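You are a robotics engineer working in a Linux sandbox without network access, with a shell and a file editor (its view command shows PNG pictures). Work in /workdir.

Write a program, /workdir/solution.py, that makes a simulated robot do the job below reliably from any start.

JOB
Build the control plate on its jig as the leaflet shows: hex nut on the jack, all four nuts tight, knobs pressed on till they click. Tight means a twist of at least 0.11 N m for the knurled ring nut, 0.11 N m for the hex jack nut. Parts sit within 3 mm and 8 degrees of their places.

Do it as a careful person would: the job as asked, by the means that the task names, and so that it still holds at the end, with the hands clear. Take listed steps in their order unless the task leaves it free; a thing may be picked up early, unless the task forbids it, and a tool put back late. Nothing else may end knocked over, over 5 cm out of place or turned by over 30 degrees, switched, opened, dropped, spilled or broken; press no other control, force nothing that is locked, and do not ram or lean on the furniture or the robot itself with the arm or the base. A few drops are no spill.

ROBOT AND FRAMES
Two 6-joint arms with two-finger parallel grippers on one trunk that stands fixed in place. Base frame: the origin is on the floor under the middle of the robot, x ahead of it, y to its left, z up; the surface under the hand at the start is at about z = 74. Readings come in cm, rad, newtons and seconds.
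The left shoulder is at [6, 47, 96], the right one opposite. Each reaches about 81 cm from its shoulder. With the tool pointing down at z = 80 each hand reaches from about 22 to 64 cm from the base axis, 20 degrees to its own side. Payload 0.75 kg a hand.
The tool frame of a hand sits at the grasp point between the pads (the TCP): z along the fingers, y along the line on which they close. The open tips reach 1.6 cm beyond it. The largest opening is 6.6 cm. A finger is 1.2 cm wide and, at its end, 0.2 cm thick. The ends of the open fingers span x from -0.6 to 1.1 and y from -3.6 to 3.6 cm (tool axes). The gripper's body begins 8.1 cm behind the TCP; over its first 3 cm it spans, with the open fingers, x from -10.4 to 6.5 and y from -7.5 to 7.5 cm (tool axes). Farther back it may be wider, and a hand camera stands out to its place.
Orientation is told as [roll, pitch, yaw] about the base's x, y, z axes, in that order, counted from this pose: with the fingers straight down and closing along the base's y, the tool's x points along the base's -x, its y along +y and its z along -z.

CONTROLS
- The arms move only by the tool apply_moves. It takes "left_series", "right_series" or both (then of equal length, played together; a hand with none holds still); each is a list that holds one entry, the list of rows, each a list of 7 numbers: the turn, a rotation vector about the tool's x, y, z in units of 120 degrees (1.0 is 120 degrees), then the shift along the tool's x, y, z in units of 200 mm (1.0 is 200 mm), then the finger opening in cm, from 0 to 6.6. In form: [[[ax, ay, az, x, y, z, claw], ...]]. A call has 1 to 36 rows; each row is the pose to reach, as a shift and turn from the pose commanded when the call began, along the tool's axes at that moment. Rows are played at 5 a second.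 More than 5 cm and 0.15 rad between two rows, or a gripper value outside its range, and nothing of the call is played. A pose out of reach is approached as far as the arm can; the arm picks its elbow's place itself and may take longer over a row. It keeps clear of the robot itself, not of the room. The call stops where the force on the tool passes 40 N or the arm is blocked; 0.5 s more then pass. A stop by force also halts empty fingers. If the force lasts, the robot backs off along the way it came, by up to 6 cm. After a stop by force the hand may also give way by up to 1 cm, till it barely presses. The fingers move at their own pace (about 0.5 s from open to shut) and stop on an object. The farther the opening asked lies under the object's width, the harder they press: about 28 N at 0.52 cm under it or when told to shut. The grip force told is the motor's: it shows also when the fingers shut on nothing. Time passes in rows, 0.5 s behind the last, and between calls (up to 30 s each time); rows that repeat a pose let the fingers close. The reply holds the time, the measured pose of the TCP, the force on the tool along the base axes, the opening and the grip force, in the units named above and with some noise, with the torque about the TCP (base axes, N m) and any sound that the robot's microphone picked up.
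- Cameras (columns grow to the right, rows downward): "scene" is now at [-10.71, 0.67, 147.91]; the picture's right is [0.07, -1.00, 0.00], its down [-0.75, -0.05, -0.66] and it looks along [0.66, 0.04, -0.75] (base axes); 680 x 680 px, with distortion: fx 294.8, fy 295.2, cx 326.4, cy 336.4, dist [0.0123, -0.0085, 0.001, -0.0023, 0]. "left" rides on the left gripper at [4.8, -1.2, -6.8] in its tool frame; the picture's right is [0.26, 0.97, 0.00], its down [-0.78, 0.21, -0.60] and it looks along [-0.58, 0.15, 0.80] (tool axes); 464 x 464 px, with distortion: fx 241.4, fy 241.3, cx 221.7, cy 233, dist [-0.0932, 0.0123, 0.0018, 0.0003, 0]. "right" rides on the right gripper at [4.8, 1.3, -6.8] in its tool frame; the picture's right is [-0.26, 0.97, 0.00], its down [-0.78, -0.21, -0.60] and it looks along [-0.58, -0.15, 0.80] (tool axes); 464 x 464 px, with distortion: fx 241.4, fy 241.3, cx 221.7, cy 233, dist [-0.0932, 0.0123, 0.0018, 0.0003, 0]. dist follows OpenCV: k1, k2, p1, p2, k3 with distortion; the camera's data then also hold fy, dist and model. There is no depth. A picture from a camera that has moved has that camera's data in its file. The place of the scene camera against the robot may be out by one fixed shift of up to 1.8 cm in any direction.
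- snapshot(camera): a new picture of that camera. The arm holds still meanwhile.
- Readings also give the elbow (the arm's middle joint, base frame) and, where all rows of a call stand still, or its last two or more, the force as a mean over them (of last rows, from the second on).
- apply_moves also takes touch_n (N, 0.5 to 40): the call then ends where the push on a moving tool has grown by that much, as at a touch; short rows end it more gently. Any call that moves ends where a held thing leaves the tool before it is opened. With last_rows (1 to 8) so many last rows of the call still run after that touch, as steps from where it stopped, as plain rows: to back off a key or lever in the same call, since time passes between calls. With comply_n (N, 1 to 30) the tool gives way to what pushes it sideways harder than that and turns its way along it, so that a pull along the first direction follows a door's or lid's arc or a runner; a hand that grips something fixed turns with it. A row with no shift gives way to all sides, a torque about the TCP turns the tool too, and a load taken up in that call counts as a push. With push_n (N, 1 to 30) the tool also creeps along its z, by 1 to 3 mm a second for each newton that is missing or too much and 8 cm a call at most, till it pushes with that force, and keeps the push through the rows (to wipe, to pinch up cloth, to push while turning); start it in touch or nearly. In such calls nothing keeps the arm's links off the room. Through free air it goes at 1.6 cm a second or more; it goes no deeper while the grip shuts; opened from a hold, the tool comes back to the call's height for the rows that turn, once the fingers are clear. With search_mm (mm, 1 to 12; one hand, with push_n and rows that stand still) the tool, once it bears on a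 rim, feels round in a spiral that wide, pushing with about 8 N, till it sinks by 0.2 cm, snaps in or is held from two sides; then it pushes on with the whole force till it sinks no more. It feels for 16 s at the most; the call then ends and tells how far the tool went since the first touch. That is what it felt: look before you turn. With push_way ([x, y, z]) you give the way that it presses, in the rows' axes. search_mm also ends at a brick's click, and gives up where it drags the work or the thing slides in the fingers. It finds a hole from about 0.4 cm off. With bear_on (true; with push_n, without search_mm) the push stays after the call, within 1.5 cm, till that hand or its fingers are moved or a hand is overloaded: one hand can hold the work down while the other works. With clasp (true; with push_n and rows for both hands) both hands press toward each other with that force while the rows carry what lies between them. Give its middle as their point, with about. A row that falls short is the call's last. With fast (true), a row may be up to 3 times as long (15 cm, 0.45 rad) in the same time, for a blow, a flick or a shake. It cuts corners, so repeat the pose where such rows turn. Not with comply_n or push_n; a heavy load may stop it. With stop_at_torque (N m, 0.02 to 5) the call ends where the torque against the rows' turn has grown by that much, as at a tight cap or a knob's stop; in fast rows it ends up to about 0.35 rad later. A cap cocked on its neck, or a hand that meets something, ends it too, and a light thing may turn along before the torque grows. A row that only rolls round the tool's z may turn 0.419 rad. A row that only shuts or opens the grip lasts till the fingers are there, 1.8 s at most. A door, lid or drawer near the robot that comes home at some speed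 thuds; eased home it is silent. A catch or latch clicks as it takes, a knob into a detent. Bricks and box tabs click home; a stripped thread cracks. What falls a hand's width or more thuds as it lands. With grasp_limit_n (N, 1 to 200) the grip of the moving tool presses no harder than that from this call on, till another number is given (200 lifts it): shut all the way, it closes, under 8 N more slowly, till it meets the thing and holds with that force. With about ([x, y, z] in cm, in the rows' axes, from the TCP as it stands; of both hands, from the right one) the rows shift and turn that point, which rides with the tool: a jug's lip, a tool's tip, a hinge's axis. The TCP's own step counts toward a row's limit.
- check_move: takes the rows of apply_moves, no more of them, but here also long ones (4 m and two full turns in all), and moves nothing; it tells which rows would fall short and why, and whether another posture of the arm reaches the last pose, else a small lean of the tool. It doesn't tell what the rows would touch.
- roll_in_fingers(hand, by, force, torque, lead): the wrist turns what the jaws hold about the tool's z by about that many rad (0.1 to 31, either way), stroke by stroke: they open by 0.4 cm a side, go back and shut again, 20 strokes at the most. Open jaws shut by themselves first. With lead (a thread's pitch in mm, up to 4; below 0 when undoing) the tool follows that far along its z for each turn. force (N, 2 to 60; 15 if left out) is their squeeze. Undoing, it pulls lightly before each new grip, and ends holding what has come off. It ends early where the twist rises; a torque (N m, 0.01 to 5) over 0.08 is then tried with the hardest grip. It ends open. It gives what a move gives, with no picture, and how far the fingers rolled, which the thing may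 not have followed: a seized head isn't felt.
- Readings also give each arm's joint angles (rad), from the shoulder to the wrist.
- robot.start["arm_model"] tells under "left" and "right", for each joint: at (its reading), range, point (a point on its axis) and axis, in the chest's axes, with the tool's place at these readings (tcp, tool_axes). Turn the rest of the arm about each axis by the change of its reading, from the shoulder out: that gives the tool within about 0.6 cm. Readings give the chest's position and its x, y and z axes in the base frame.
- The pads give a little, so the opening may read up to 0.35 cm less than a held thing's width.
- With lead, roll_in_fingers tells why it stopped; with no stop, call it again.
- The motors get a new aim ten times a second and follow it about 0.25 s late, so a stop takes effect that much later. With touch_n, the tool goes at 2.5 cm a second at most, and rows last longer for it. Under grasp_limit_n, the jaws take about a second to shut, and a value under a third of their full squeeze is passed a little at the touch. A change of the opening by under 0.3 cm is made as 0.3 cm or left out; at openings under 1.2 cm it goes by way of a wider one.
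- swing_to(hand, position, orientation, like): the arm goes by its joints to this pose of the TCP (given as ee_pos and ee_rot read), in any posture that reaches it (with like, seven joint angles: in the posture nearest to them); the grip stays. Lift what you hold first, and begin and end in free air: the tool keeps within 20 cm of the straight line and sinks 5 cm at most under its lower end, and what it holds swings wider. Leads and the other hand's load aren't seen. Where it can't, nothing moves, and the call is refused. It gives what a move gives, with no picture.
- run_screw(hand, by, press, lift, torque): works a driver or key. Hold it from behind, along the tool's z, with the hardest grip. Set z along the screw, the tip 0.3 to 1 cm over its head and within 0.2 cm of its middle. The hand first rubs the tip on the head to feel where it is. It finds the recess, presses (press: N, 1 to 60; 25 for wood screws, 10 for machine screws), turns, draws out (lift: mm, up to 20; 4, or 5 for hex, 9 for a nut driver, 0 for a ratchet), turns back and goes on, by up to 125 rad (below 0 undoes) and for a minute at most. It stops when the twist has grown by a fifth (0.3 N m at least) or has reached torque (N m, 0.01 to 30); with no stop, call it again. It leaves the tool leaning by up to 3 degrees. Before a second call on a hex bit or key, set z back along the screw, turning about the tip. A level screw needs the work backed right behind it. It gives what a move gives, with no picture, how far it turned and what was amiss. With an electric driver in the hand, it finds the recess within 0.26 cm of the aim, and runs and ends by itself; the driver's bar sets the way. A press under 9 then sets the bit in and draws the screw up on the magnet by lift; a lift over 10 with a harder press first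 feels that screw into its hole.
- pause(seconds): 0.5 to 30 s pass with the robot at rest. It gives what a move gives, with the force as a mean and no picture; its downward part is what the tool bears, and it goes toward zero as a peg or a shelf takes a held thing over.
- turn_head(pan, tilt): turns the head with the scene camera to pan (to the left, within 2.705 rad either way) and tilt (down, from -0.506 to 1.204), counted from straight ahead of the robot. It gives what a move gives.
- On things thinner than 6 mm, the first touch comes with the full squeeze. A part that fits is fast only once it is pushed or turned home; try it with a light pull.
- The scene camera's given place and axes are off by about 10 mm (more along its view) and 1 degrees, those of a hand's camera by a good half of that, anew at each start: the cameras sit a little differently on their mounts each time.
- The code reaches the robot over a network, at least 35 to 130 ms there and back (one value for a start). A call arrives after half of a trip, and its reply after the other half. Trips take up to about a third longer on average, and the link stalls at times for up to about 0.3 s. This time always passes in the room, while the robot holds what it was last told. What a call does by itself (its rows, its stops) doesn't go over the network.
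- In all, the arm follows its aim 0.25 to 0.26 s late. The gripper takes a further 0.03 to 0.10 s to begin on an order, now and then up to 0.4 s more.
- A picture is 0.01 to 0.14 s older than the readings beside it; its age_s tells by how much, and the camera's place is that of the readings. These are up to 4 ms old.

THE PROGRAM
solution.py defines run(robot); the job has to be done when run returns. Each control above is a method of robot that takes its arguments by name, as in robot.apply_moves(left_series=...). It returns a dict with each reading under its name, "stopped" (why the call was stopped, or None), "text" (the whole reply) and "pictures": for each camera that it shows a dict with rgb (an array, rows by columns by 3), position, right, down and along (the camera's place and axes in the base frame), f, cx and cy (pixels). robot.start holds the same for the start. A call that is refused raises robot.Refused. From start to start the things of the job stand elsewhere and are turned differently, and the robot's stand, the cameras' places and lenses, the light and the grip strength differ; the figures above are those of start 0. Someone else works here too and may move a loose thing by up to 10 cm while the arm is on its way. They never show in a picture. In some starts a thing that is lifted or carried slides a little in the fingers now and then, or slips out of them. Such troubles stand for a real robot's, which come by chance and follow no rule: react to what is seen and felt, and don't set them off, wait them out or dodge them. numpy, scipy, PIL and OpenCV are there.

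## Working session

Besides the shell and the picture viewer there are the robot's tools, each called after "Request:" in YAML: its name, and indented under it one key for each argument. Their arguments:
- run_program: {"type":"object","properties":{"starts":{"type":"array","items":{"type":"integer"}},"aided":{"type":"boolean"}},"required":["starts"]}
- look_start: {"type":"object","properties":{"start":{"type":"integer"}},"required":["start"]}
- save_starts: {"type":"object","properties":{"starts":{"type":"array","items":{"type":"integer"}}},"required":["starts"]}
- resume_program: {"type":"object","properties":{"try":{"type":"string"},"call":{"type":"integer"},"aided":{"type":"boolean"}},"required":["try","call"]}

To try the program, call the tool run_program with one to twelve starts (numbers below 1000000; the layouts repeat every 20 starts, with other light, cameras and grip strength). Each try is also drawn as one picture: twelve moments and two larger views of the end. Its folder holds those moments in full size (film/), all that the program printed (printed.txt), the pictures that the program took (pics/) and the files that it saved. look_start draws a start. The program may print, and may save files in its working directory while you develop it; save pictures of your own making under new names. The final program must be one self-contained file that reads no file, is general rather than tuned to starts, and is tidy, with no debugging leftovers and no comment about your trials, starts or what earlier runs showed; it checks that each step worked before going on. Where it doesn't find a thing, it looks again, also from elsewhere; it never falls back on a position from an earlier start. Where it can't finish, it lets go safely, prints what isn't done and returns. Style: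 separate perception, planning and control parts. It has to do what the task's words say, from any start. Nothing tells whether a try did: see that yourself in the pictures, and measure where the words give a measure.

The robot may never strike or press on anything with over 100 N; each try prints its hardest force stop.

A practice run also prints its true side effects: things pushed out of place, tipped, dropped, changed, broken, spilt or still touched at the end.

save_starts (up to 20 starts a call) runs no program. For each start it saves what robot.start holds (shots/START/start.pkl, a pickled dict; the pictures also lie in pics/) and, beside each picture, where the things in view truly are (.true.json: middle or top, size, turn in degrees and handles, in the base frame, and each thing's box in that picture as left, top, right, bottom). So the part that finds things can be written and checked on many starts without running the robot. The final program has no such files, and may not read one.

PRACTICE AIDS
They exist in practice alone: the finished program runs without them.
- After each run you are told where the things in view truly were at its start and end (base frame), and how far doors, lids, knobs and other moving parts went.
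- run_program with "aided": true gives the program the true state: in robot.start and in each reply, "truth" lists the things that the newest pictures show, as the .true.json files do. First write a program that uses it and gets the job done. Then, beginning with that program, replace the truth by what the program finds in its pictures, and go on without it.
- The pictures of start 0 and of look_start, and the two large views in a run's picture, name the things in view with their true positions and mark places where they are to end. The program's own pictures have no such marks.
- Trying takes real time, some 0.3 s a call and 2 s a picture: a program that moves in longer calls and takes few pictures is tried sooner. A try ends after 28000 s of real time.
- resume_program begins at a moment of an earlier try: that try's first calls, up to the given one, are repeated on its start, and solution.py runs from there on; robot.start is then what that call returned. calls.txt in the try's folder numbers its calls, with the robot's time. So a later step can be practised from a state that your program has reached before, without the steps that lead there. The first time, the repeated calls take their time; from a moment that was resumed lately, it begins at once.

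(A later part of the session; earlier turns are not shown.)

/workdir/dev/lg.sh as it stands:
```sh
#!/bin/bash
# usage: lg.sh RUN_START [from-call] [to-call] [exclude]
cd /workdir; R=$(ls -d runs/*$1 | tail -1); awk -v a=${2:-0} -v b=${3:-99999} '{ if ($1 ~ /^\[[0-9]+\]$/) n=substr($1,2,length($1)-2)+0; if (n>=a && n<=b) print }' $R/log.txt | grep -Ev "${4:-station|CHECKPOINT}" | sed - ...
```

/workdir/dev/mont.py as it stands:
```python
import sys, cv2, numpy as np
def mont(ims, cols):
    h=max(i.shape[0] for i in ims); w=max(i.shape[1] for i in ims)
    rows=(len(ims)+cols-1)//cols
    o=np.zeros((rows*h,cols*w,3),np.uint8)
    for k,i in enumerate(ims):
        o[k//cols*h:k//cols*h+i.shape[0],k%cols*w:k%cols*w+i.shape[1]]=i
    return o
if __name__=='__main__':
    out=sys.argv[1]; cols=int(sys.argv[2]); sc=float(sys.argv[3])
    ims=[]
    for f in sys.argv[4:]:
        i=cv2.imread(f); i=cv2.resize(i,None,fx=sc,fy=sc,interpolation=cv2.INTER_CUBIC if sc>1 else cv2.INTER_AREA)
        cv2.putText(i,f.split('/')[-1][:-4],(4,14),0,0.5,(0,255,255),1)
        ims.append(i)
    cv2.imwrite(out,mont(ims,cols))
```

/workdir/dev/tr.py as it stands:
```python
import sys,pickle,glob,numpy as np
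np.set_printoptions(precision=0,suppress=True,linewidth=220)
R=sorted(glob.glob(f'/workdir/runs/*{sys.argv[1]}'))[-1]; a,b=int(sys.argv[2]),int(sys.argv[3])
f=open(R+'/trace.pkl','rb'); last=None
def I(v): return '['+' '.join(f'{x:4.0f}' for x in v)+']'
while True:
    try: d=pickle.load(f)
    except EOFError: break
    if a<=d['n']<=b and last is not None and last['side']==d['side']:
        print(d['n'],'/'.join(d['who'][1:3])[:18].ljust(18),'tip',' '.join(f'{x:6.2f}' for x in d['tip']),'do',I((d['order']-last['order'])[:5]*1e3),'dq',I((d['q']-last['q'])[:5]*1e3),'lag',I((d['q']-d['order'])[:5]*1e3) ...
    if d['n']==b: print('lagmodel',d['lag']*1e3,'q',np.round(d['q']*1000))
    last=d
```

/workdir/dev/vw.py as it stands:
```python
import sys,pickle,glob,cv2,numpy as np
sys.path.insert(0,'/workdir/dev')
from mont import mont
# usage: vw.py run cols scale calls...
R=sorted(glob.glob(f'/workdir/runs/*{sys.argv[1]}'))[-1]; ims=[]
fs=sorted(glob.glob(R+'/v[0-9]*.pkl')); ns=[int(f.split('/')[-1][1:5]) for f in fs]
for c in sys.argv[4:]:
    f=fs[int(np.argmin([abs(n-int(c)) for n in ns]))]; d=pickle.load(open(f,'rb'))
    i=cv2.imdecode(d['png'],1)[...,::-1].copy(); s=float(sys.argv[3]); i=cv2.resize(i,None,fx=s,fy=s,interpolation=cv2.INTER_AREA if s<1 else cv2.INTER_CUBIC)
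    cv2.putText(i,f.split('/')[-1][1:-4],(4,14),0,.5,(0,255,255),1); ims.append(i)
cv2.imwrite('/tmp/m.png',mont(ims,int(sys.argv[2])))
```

View /tmp/m.png

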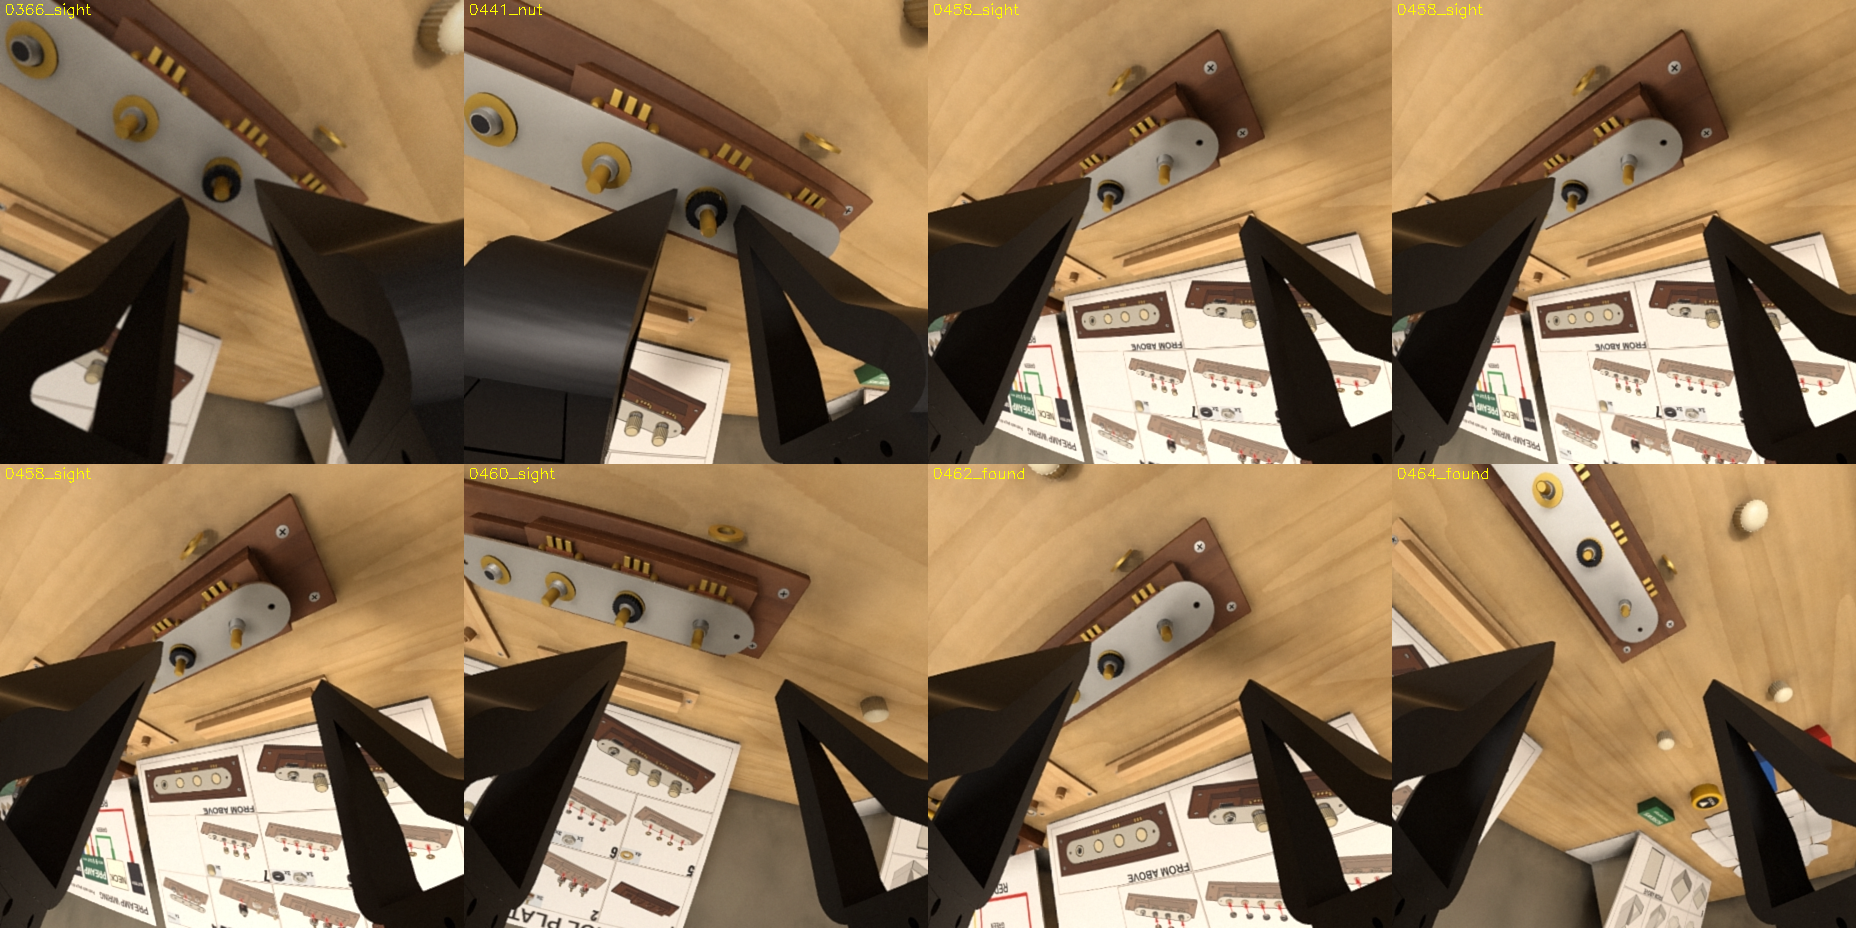

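```bash
cd /workdir; W=190 bash dev/lg.sh 034_start132 212 370 "station|glide|found|plan"; python dev/vw.py 034_start132 4 1 226 234 254 266 286 299 325 338
```

```text
[212] sight plate 0 seated 0.998 56.516 0.799 [-0.021 -0.023 3.099] 0.842 0.683
[212] sight pot -2.100 seated 0.867 1.273 0.666 [0.069 -2.064 1.787] 1.678 0.651
[212] TASK fetch washer 6.300 t 306.700 cpu 28 real 309
[216] seen washer 0.555 [0.022 0.022 0.002 0. -0. 0.005]
[220] grip [-0.076 -0.003 -0.066] 1.650 31.700 [2.055 -15.822 1.674]
[221] held washer 0.632 0.632 [-0.03 -0.029 -0.008 0.005 -0.007 0. ]
[224] held washer 0.606 0.604 [-0.001 -0.006 0.002 0.003 -0.005 0. ]
[230] sink 5 0.453 [-0.131 -0.186 -0.266] [1.8 2.1 3.7]
[234] sight washer 6.300 seated 0.906 1.521 0.692 [-0.012 6.255 3.27 ] 3.563 0.000
[234] sight pot 6.300 seated 0.962 1.808 0.710 [0.074 6.335 1.835] 1.668 0.334
[234] TASK fetch washer 2.100 t 336.200 cpu 30 real 347
[238] seen washer 0.587 [0.003 -0.01 0. 0. -0. 0. ]
[244] grip [-0.045 -0.049 -0.03 ] 1.680 31.800 [-2.539 -15.751 1.531]
[245] held washer 0.558 0.572 [-0.01 -0.031 -0.002 0.005 -0.004 0. ]
[248] held washer 0.557 0.556 [-0.015 -0.02 -0.005 0.002 -0.001 0. ]
[262] sink 6 0.179 [0.034 -0.031 0.066] [-5.1 -6.7 1.2]
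[266] sight washer 2.100 seated 0.893 1.505 0.761 [0.025 2.163 3.299] 2.236 0.000
[266] sight pot 2.100 seated 0.913 1.515 0.729 [0.061 2.174 1.837] 1.743 0.252
[266] TASK fetch washer -2.100 t 377.400 cpu 33 real 400
[270] seen washer 0.679 [0.038 0.051 0.001 0. -0. -0.001]
[279] sink 3 0.411 [-0.032 0.028 -0.382] [-6.4 -4.5 11.1]
[280] grip [-0.079 -0.053 0.082] 1.650 32.200 [10.837 -18.198 0.593]
[281] held washer 0.636 0.639 [0.012 0.026 0.019 0.014 -0.004 -0. ]
[284] held washer 0.644 0.663 [-0.004 -0.012 0.008 0.01 -0.005 -0. ]
[295] sink 7 0.209 [0.052 0.027 0.119] [-3.4 -5.4 1.9]
[299] sight washer -2.100 seated 0.924 1.585 0.779 [-0.068 -2.165 3.294] 1.944 0.000
[299] sight pot -2.100 seated 0.770 1.095 0.686 [-0.007 -2.05 1.815] 1.365 1.474
[299] TASK fetch washer -6.300 t 416.400 cpu 35 real 449
[315] seen washer 0.687 [0.031 0.024 0.002 0. -0. -0.002]
[322] sink 2 0.351 [-0.054 -0.035 -0.401] [0.4 0.5 6.6]
[323] grip [-0.063 -0.048 0.101] 1.650 31.800 [6.207 -17.584 0.573]
[324] held washer 0.676 0.689 [0.006 -0.033 0.013 0.013 -0.002 -0. ]
[327] held washer 0.533 0.572 [-0.001 -0.008 -0.002 0.01 -0.001 -0. ]
[334] sink 3 0.209 [0.053 -0.045 0.026] [-0.4 0.3 2.5]
[338] sight washer -6.300 seated 0.940 1.782 0.765 [0.001 -6.327 3.274] 1.926 0.000
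[338] TASK fetch ring nut 2.100 t 464.800 cpu 41 real 507
[342] seen ring nut 0.702 [0.019 0.017 -0.002 -0. 0. -0.008]
[350] grip [-0.013 0.017 0.022] 1.570 31.800 [-2.432 -21.455 1.548]
[351] held ring nut 0.669 0.682 [0.016 -0.012 -0.007 -0.007 0.01 -0.001]
[354] held ring nut 0.591 0.600 [-0.001 0.001 -0.011 -0.004 0.004 -0. ]
[362] sink 4 0.221 [0.039 0.007 0.085] [0.6 -1.1 3.7]
[366] sight ring nut 2.100 seated 0.945 1.608 0.697 [0.043 2.157 3.853] 0.753 0.000
[366] TASK fasten ring nut 2.100 t 498.700 cpu 44 real 547
```

View /tmp/m.png

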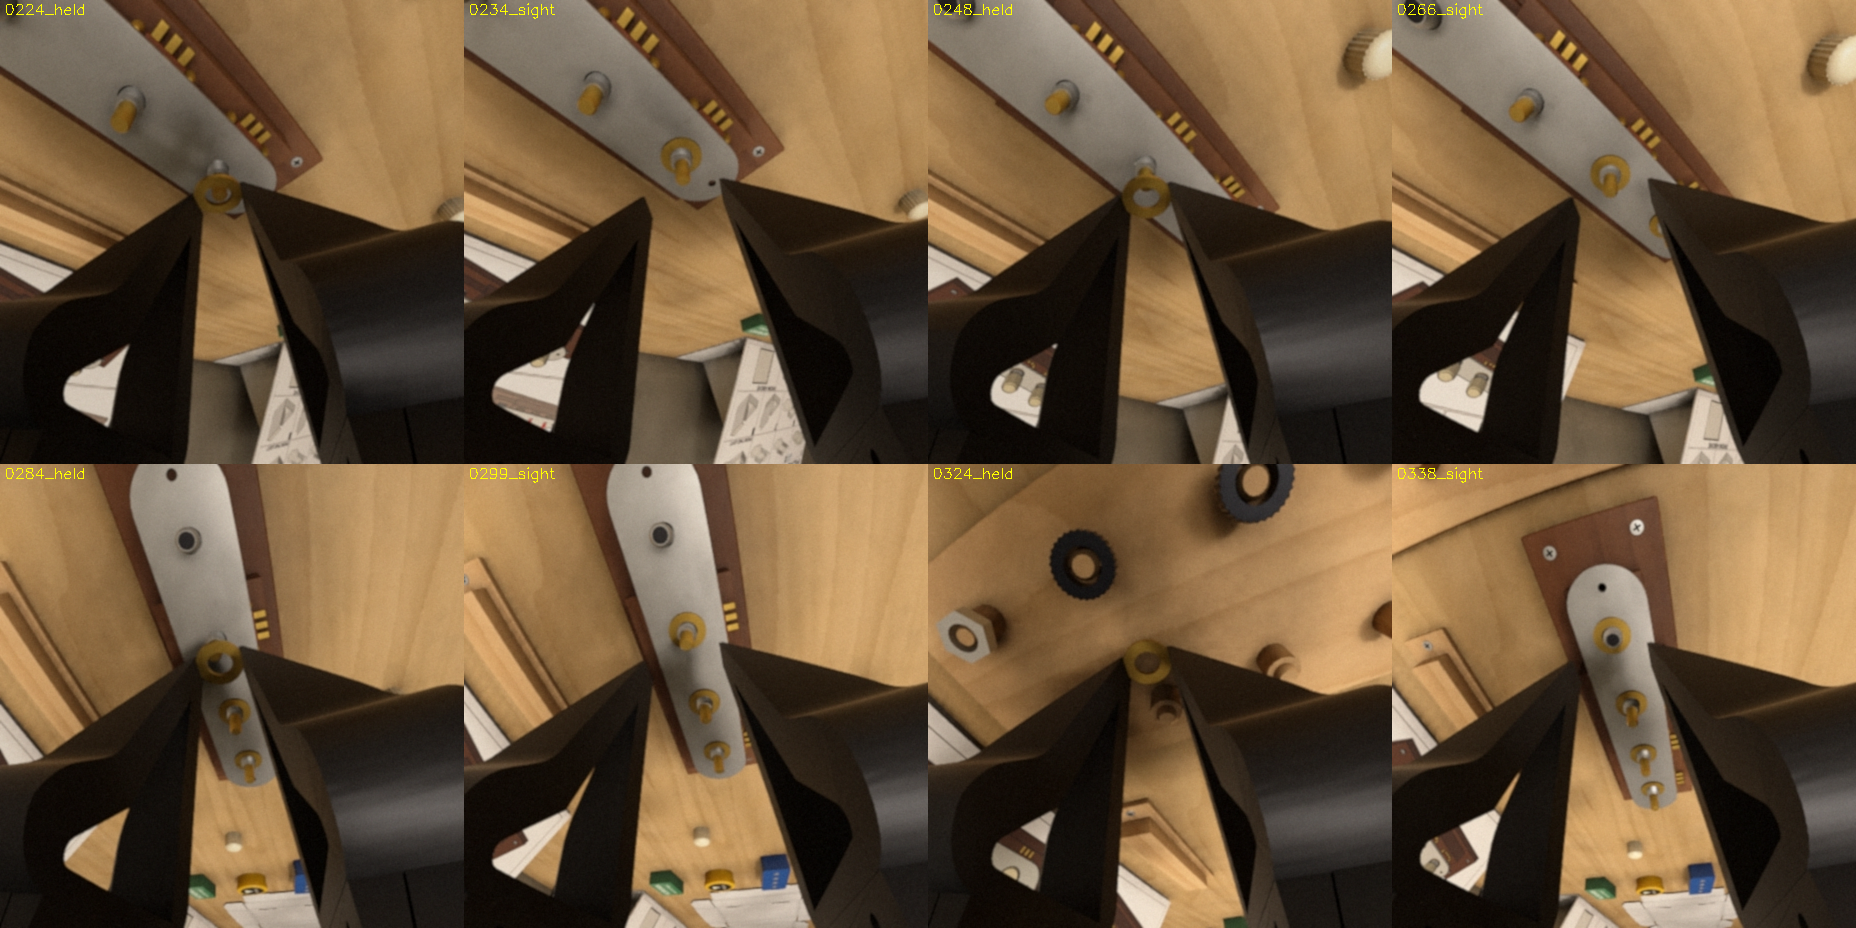

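```bash
cd /workdir; W=190 bash dev/lg.sh 034_start129 258 320 "station|found|sight"; python dev/tr.py 034_start129 259 275 | cut -c1-190; W=190 bash dev/lg.sh 034_start123 95 190 "station|found|plan"
```

```text
[258] INSPECTED pot 2.100 askew
[258] TASK take_off plate 0 t 362.200 cpu 31 real 348
[260] seen plate 0.869 [0.042 0.04 0.057 -0.001 -0.012 -0.003]
[267] glide 6 [0.026 -0.024 -0.04 ]
[271] sink 4 0.448 [-0.067 0.057 -0.217] [-1.6 3. 6.9]
[272] grip [0.026 -0.024 0. ] 3.240 33.200 [0.808 4.051 2.71 ]
[272] TROUBLE the fingers missed the plate
[281] INSPECTED plate 0 askew
[281] TASK take_off plate 0 t 392.200 cpu 33 real 374
[283] seen plate 0.865 [0.023 0.03 0.014 -0.002 0.007 -0.004]
[288] glide 4 [-0.032 0.005 -0.006]
[291] sink 3 0.369 [-0.051 0.022 -0.286] [2.9 -2.4 5. ]
[292] grip [-0.032 0.005 0. ] 3.270 33.300 [0.962 4.205 2.748]
[292] TROUBLE the fingers missed the plate
[301] INSPECTED plate 0 askew
[301] TASK take_off plate 0 t 417.000 cpu 35 real 396
[303] seen plate 0.853 [0.033 0.034 0.049 -0.007 -0.014 -0.01 ]
[308] glide 4 [-0.108 0.012 0.038]
[311] sink 3 0.401 [0.023 -0.009 -0.273] [-1.6 2.7 7.9]
[312] grip [-0.108 0.012 0. ] 3.240 32.700 [0.715 4.086 2.722]
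[312] TROUBLE the fingers missed the plate
[319] INSPECTED plate 0 askew
[319] TASK take_off plate 0 t 439.000 cpu 36 real 415
259 follow/move        tip   0.15   3.96   4.90 do [ 217  122 -179 -628  213] dq [ 213  120 -190 -622  215] lag [  -3    5   -1    8    2] u [  10   10   10] F [   2   -3    4] 5.19 
261 follow/move        tip   0.15   4.00   3.47 do [  -6   20   14   -3  -40] dq [   0   22   12   -8  -37] lag [   3    7   -3    3    6] u [   0   10   10] F [   3   -1    3] 5.19 
262 nudge/glide        tip   0.14   4.00   3.08 do [  -0    6   -0   -1   -3] dq [  -0    7    2   -2   -8] lag [   3    7   -1    2    1] u [   0   10   10] F [   2   -1    4] 5.19 
263 nudge/glide        tip   0.10   4.00   2.97 do [  -0    3   -0   -0   -1] dq [  -0    1    2   -1   -3] lag [   3    6    1    1   -1] u [   0   10   10] F [   2   -1    4] 5.19 
264 nudge/glide        tip  -0.00   4.17   2.73 do [   0    1   -0    3   -1] dq [  -1    2    4    5   -1] lag [   2    7    5    3   -1] u [   0   10   10] F [  -3    4    2] 5.19 
265 follow/move        tip  -0.01   4.16   3.34 do [   0  -10   -9   -1    3] dq [  -0   -9   -7    4   19] lag [   2    8    7    9   15] u [   0   10    0] F [  -8    7    4] 5.19 
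266 nudge/glide        tip   0.28   3.86   3.21 do [  -0    5   -0   -4  -13] dq [   0    6   -4   -7  -17] lag [   2    8    3    6   10] u [   0   10    0] F [  -5    5    3] 5.19 
267 nudge/glide        tip   0.09   4.04   2.92 do [   0    2    0    7   13] dq [  -0    5    0    3    8] lag [   2   10    3    2    5] u [   0   10    0] F [  -8    8    2] 5.19 
268 nudge/sink         tip   0.20   3.91   2.86 do [  -0    4   -0   -5   -9] dq [  -0    1    2   -3  -11] lag [   2    8    5    4    3] u [   0   10    0] F [  -5    3    3] 5.19 
269 nudge/sink         tip   0.03   4.07   2.64 do [   0    3    0    6    7] dq [  -1    4   -1    5    8] lag [   1    9    3    3    4] u [   0   10    0] F [  -6    6    3] 5.19 
270 nudge/sink         tip   0.17   3.96   2.65 do [  -0    4   -0   -5  -12] dq [   1    0    0   -5   -8] lag [   2    5    4    3    8] u [   0   10    0] F [  -1    2    5] 5.22 
271 nudge/sink         tip   0.18   3.96   2.65 do [   0    3    0    4    5] dq [  -0   -0    0    1   -1] lag [   2    2    4   -1    2] u [   0   10    0] F [  -2    3    7] 5.22 
272 grip/pick          tip   0.81   4.05   2.71 do [   0    0    0    0    0] dq [   5    4  -10   11   -7] lag [   7    6   -6   10   -5] u [   0   10    0] F [   2    2    6] 3.24 
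273 relax/let_go       tip   0.79   4.10   2.71 do [   7  -21  -10    7   -9] dq [  -0   -0    0    2    1] lag [  -0   26    5    5    5] u [  10    4    0] F [  -5    4   -2] 3.24 
274 grip/let_go        tip   0.77   4.04   2.73 do [   0    0    0    0    0] dq [   0    1   -2   -3    2] lag [   0   27    3    1    7] u [   5    5    5] F [  -0   -1   -1] 4.44 
275 follow/move        tip   0.70   4.09   4.98 do [   0  -66  -15   13   60] dq [  -0  -41   -6   13   48] lag [  -0   51   12    0   -4] u [   5    0    0] F [  -1    1   -5] 4.44 
lagmodel [[-3.  7. -1. -0.  1. -4.]
 [ 3. 46.  9.  5.  7.  0.]] q [-674. -632. 1123. -309.  914. 1068.]
[100] glide 7 [-0.073 0.092 -0.026]
[101] grip [-0.073 0.092 -0.026] 0.700 33.000 [12.353 23.273 1.533]
[102] held pot 0.518 0.517 [-0.028 -0.017 0.001 -0.002 0.007 0.009]
[106] held pot 0.669 0.671 [0.077 0.014 -0.01 0.004 -0.029 -0.001]
[110] glide 3 [0.004 -0.015 0.096]
[113] sink 3 0.460 [-0.072 0.022 -0.344] [-1.2 1.9 4.2]
[114] wiggled [0.097 0.026 0.14 ]
[118] sink 4 0.522 [-0.107 -0.01 -0.13 ] [-6.3 11. 4.6]
[122] sight pot 2.100 askew 0.848 5.286 0.727 [-0.058 2.094 1.919] 5.340 10.253
[124] sight pot 2.100 askew 0.920 6.209 0.685 [-0.063 2.095 1.895] 5.433 11.232
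[126] sight pot 2.100 askew 0.954 6.058 0.725 [-0.03 2.123 1.92 ] 4.452 10.254
[126] INSPECTED pot 2.100 askew
[126] TASK tamp pot 2.100 t 195.000 cpu 22 real 200
[131] glide 2 [-0.022 0.067 0.135]
[133] sink 2 0.649 [-0.047 0.087 -0.864] [3.4 -3.4 7.8]
[139] sight pot 2.100 askew 0.909 6.241 0.681 [-0.02 2.081 1.984] 6.067 11.834
[141] sight pot 2.100 askew 0.941 5.889 0.713 [-0.034 2.028 1.983] 5.349 11.435
[141] INSPECTED pot 2.100 askew
[141] TASK tamp pot 2.100 t 219.200 cpu 23 real 219
[152] glide 8 [0.156 -0.135 -0.013]
[155] sink 3 0.714 [-0.092 0.11 -0.828] [-8.1 9.1 6.2]
[161] sight pot 2.100 askew 0.918 6.271 0.692 [-0.06 2.069 1.988] 5.988 12.044
[163] sight pot 2.100 askew 0.946 5.915 0.730 [-0.064 2.042 1.995] 5.505 11.768
[163] INSPECTED pot 2.100 askew
[163] TASK take_off pot 2.100 t 252.200 cpu 24 real 242
[165] seen pot 0.697 [0.044 -0.007 -0.035 0.011 -0.004 0.004]
[168] glide 2 [0.023 -0.028 -0.029]
[169] grip [0.023 -0.028 -0.029] 0.740 33.500 [0.236 2.154 3.492]
[170] held pot 0.672 0.674 [0.016 0.023 -0.005 0.019 -0.004 0. ]
[173] held pot 0.677 0.678 [0.011 -0. -0.006 -0.001 -0.005 0.002]
[175] held pot 0.637 0.641 [-0.008 0.007 -0.003 0.007 0.015 0.002]
[181] glide 6 [-0.051 0.058 0.123]
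[183] sink 2 0.208 [0.012 -0.007 -0.069] [-4. 6.5 2.9]
[187] put pot 0.607 [-9.963 0.57 0.001]
[187] TASK fetch pot 2.100 t 279.400 cpu 25 real 267
```

```bash
cd /workdir; W=190 bash dev/lg.sh 034_start124 70 165 "station|found|plan|glide"; R=runs/034_start123; Q=runs/034_start124; python dev/mont.py /tmp/m.png 4 0.9 $(ls $R/o01[0-6]*{held,sight}.jpg | sort | head -8) $(ls $Q/o00[7-9]*{held,sight}.jpg $Q/o01[0-2]*sight.jpg | sort | head -8)
```

```text
[70] held pot 0.603 0.599 [-0.002 0.024 -0.003 0.004 0.009 0.006]
[74] held pot 0.629 0.470 [0.132 0.008 -0.011 0.016 -0.023 0.022]
[79] sink 3 0.637 [-0.184 -0.089 -0.532] [-6.4 -8.2 2.2]
[80] wiggled [0.21 0.092 0.391]
[82] sink 2 0.517 [-0.191 -0.072 -0.408] [-4.4 -5.1 5.2]
[83] wiggled [0.089 0.033 0.341]
[85] sink 2 0.471 [-0.102 -0.061 -0.312] [14.4 13.6 12.8]
[89] sight pot 6.300 askew 0.916 5.406 0.709 [-0.031 6.299 1.919] 5.122 8.713
[92] sight pot 6.300 askew 0.938 6.456 0.709 [-0.028 6.291 1.904] 4.408 7.940
[94] sight pot 6.300 askew 0.844 6.067 0.693 [-0.041 6.314 1.921] 5.246 7.758
[94] INSPECTED pot 6.300 askew
[94] TASK tamp pot 6.300 t 155.700 cpu 20 real 169
[104] sink 3 0.689 [-0.232 -0.158 -0.728] [1.3 1.2 6.1]
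[110] sight pot 6.300 askew 0.942 6.565 0.721 [-0.065 6.314 1.939] 5.276 8.232
[112] sight pot 6.300 askew 0.840 6.348 0.706 [-0.061 6.298 1.945] 5.961 8.070
[112] INSPECTED pot 6.300 askew
[112] TASK tamp pot 6.300 t 182.900 cpu 21 real 191
[123] sink 4 0.806 [-0.16 -0.079 -0.709] [-3.7 -3.6 7.5]
[129] sight pot 6.300 askew 0.936 6.552 0.721 [-0.054 6.31 1.931] 5.368 8.189
[131] sight pot 6.300 askew 0.815 6.491 0.724 [-0.05 6.295 1.949] 6.380 8.208
[131] INSPECTED pot 6.300 askew
[131] TASK take_off pot 6.300 t 211.200 cpu 22 real 211
[133] seen pot 0.719 [-0.061 0.023 0.005 -0.005 -0.018 0.003]
[143] grip [0.036 0.078 0.134] 0.700 29.300 [0.308 6.477 3.424]
[144] held pot 0.678 0.676 [0.048 -0.007 0.024 -0.021 0.006 0.005]
[147] held pot 0.667 0.667 [-0.011 0.021 -0.013 0.007 -0.007 0.06 ]
[149] held pot 0.625 0.631 [0.013 -0. -0.017 0. 0.004 -0.004]
[160] sink 4 0.508 [-0.025 -0.04 -0.099] [-1.2 -3.5 4.9]
[164] put pot 0.618 [-9.926 10.557 0. ]
[164] TASK fetch pot 6.300 t 249.900 cpu 23 real 243
```

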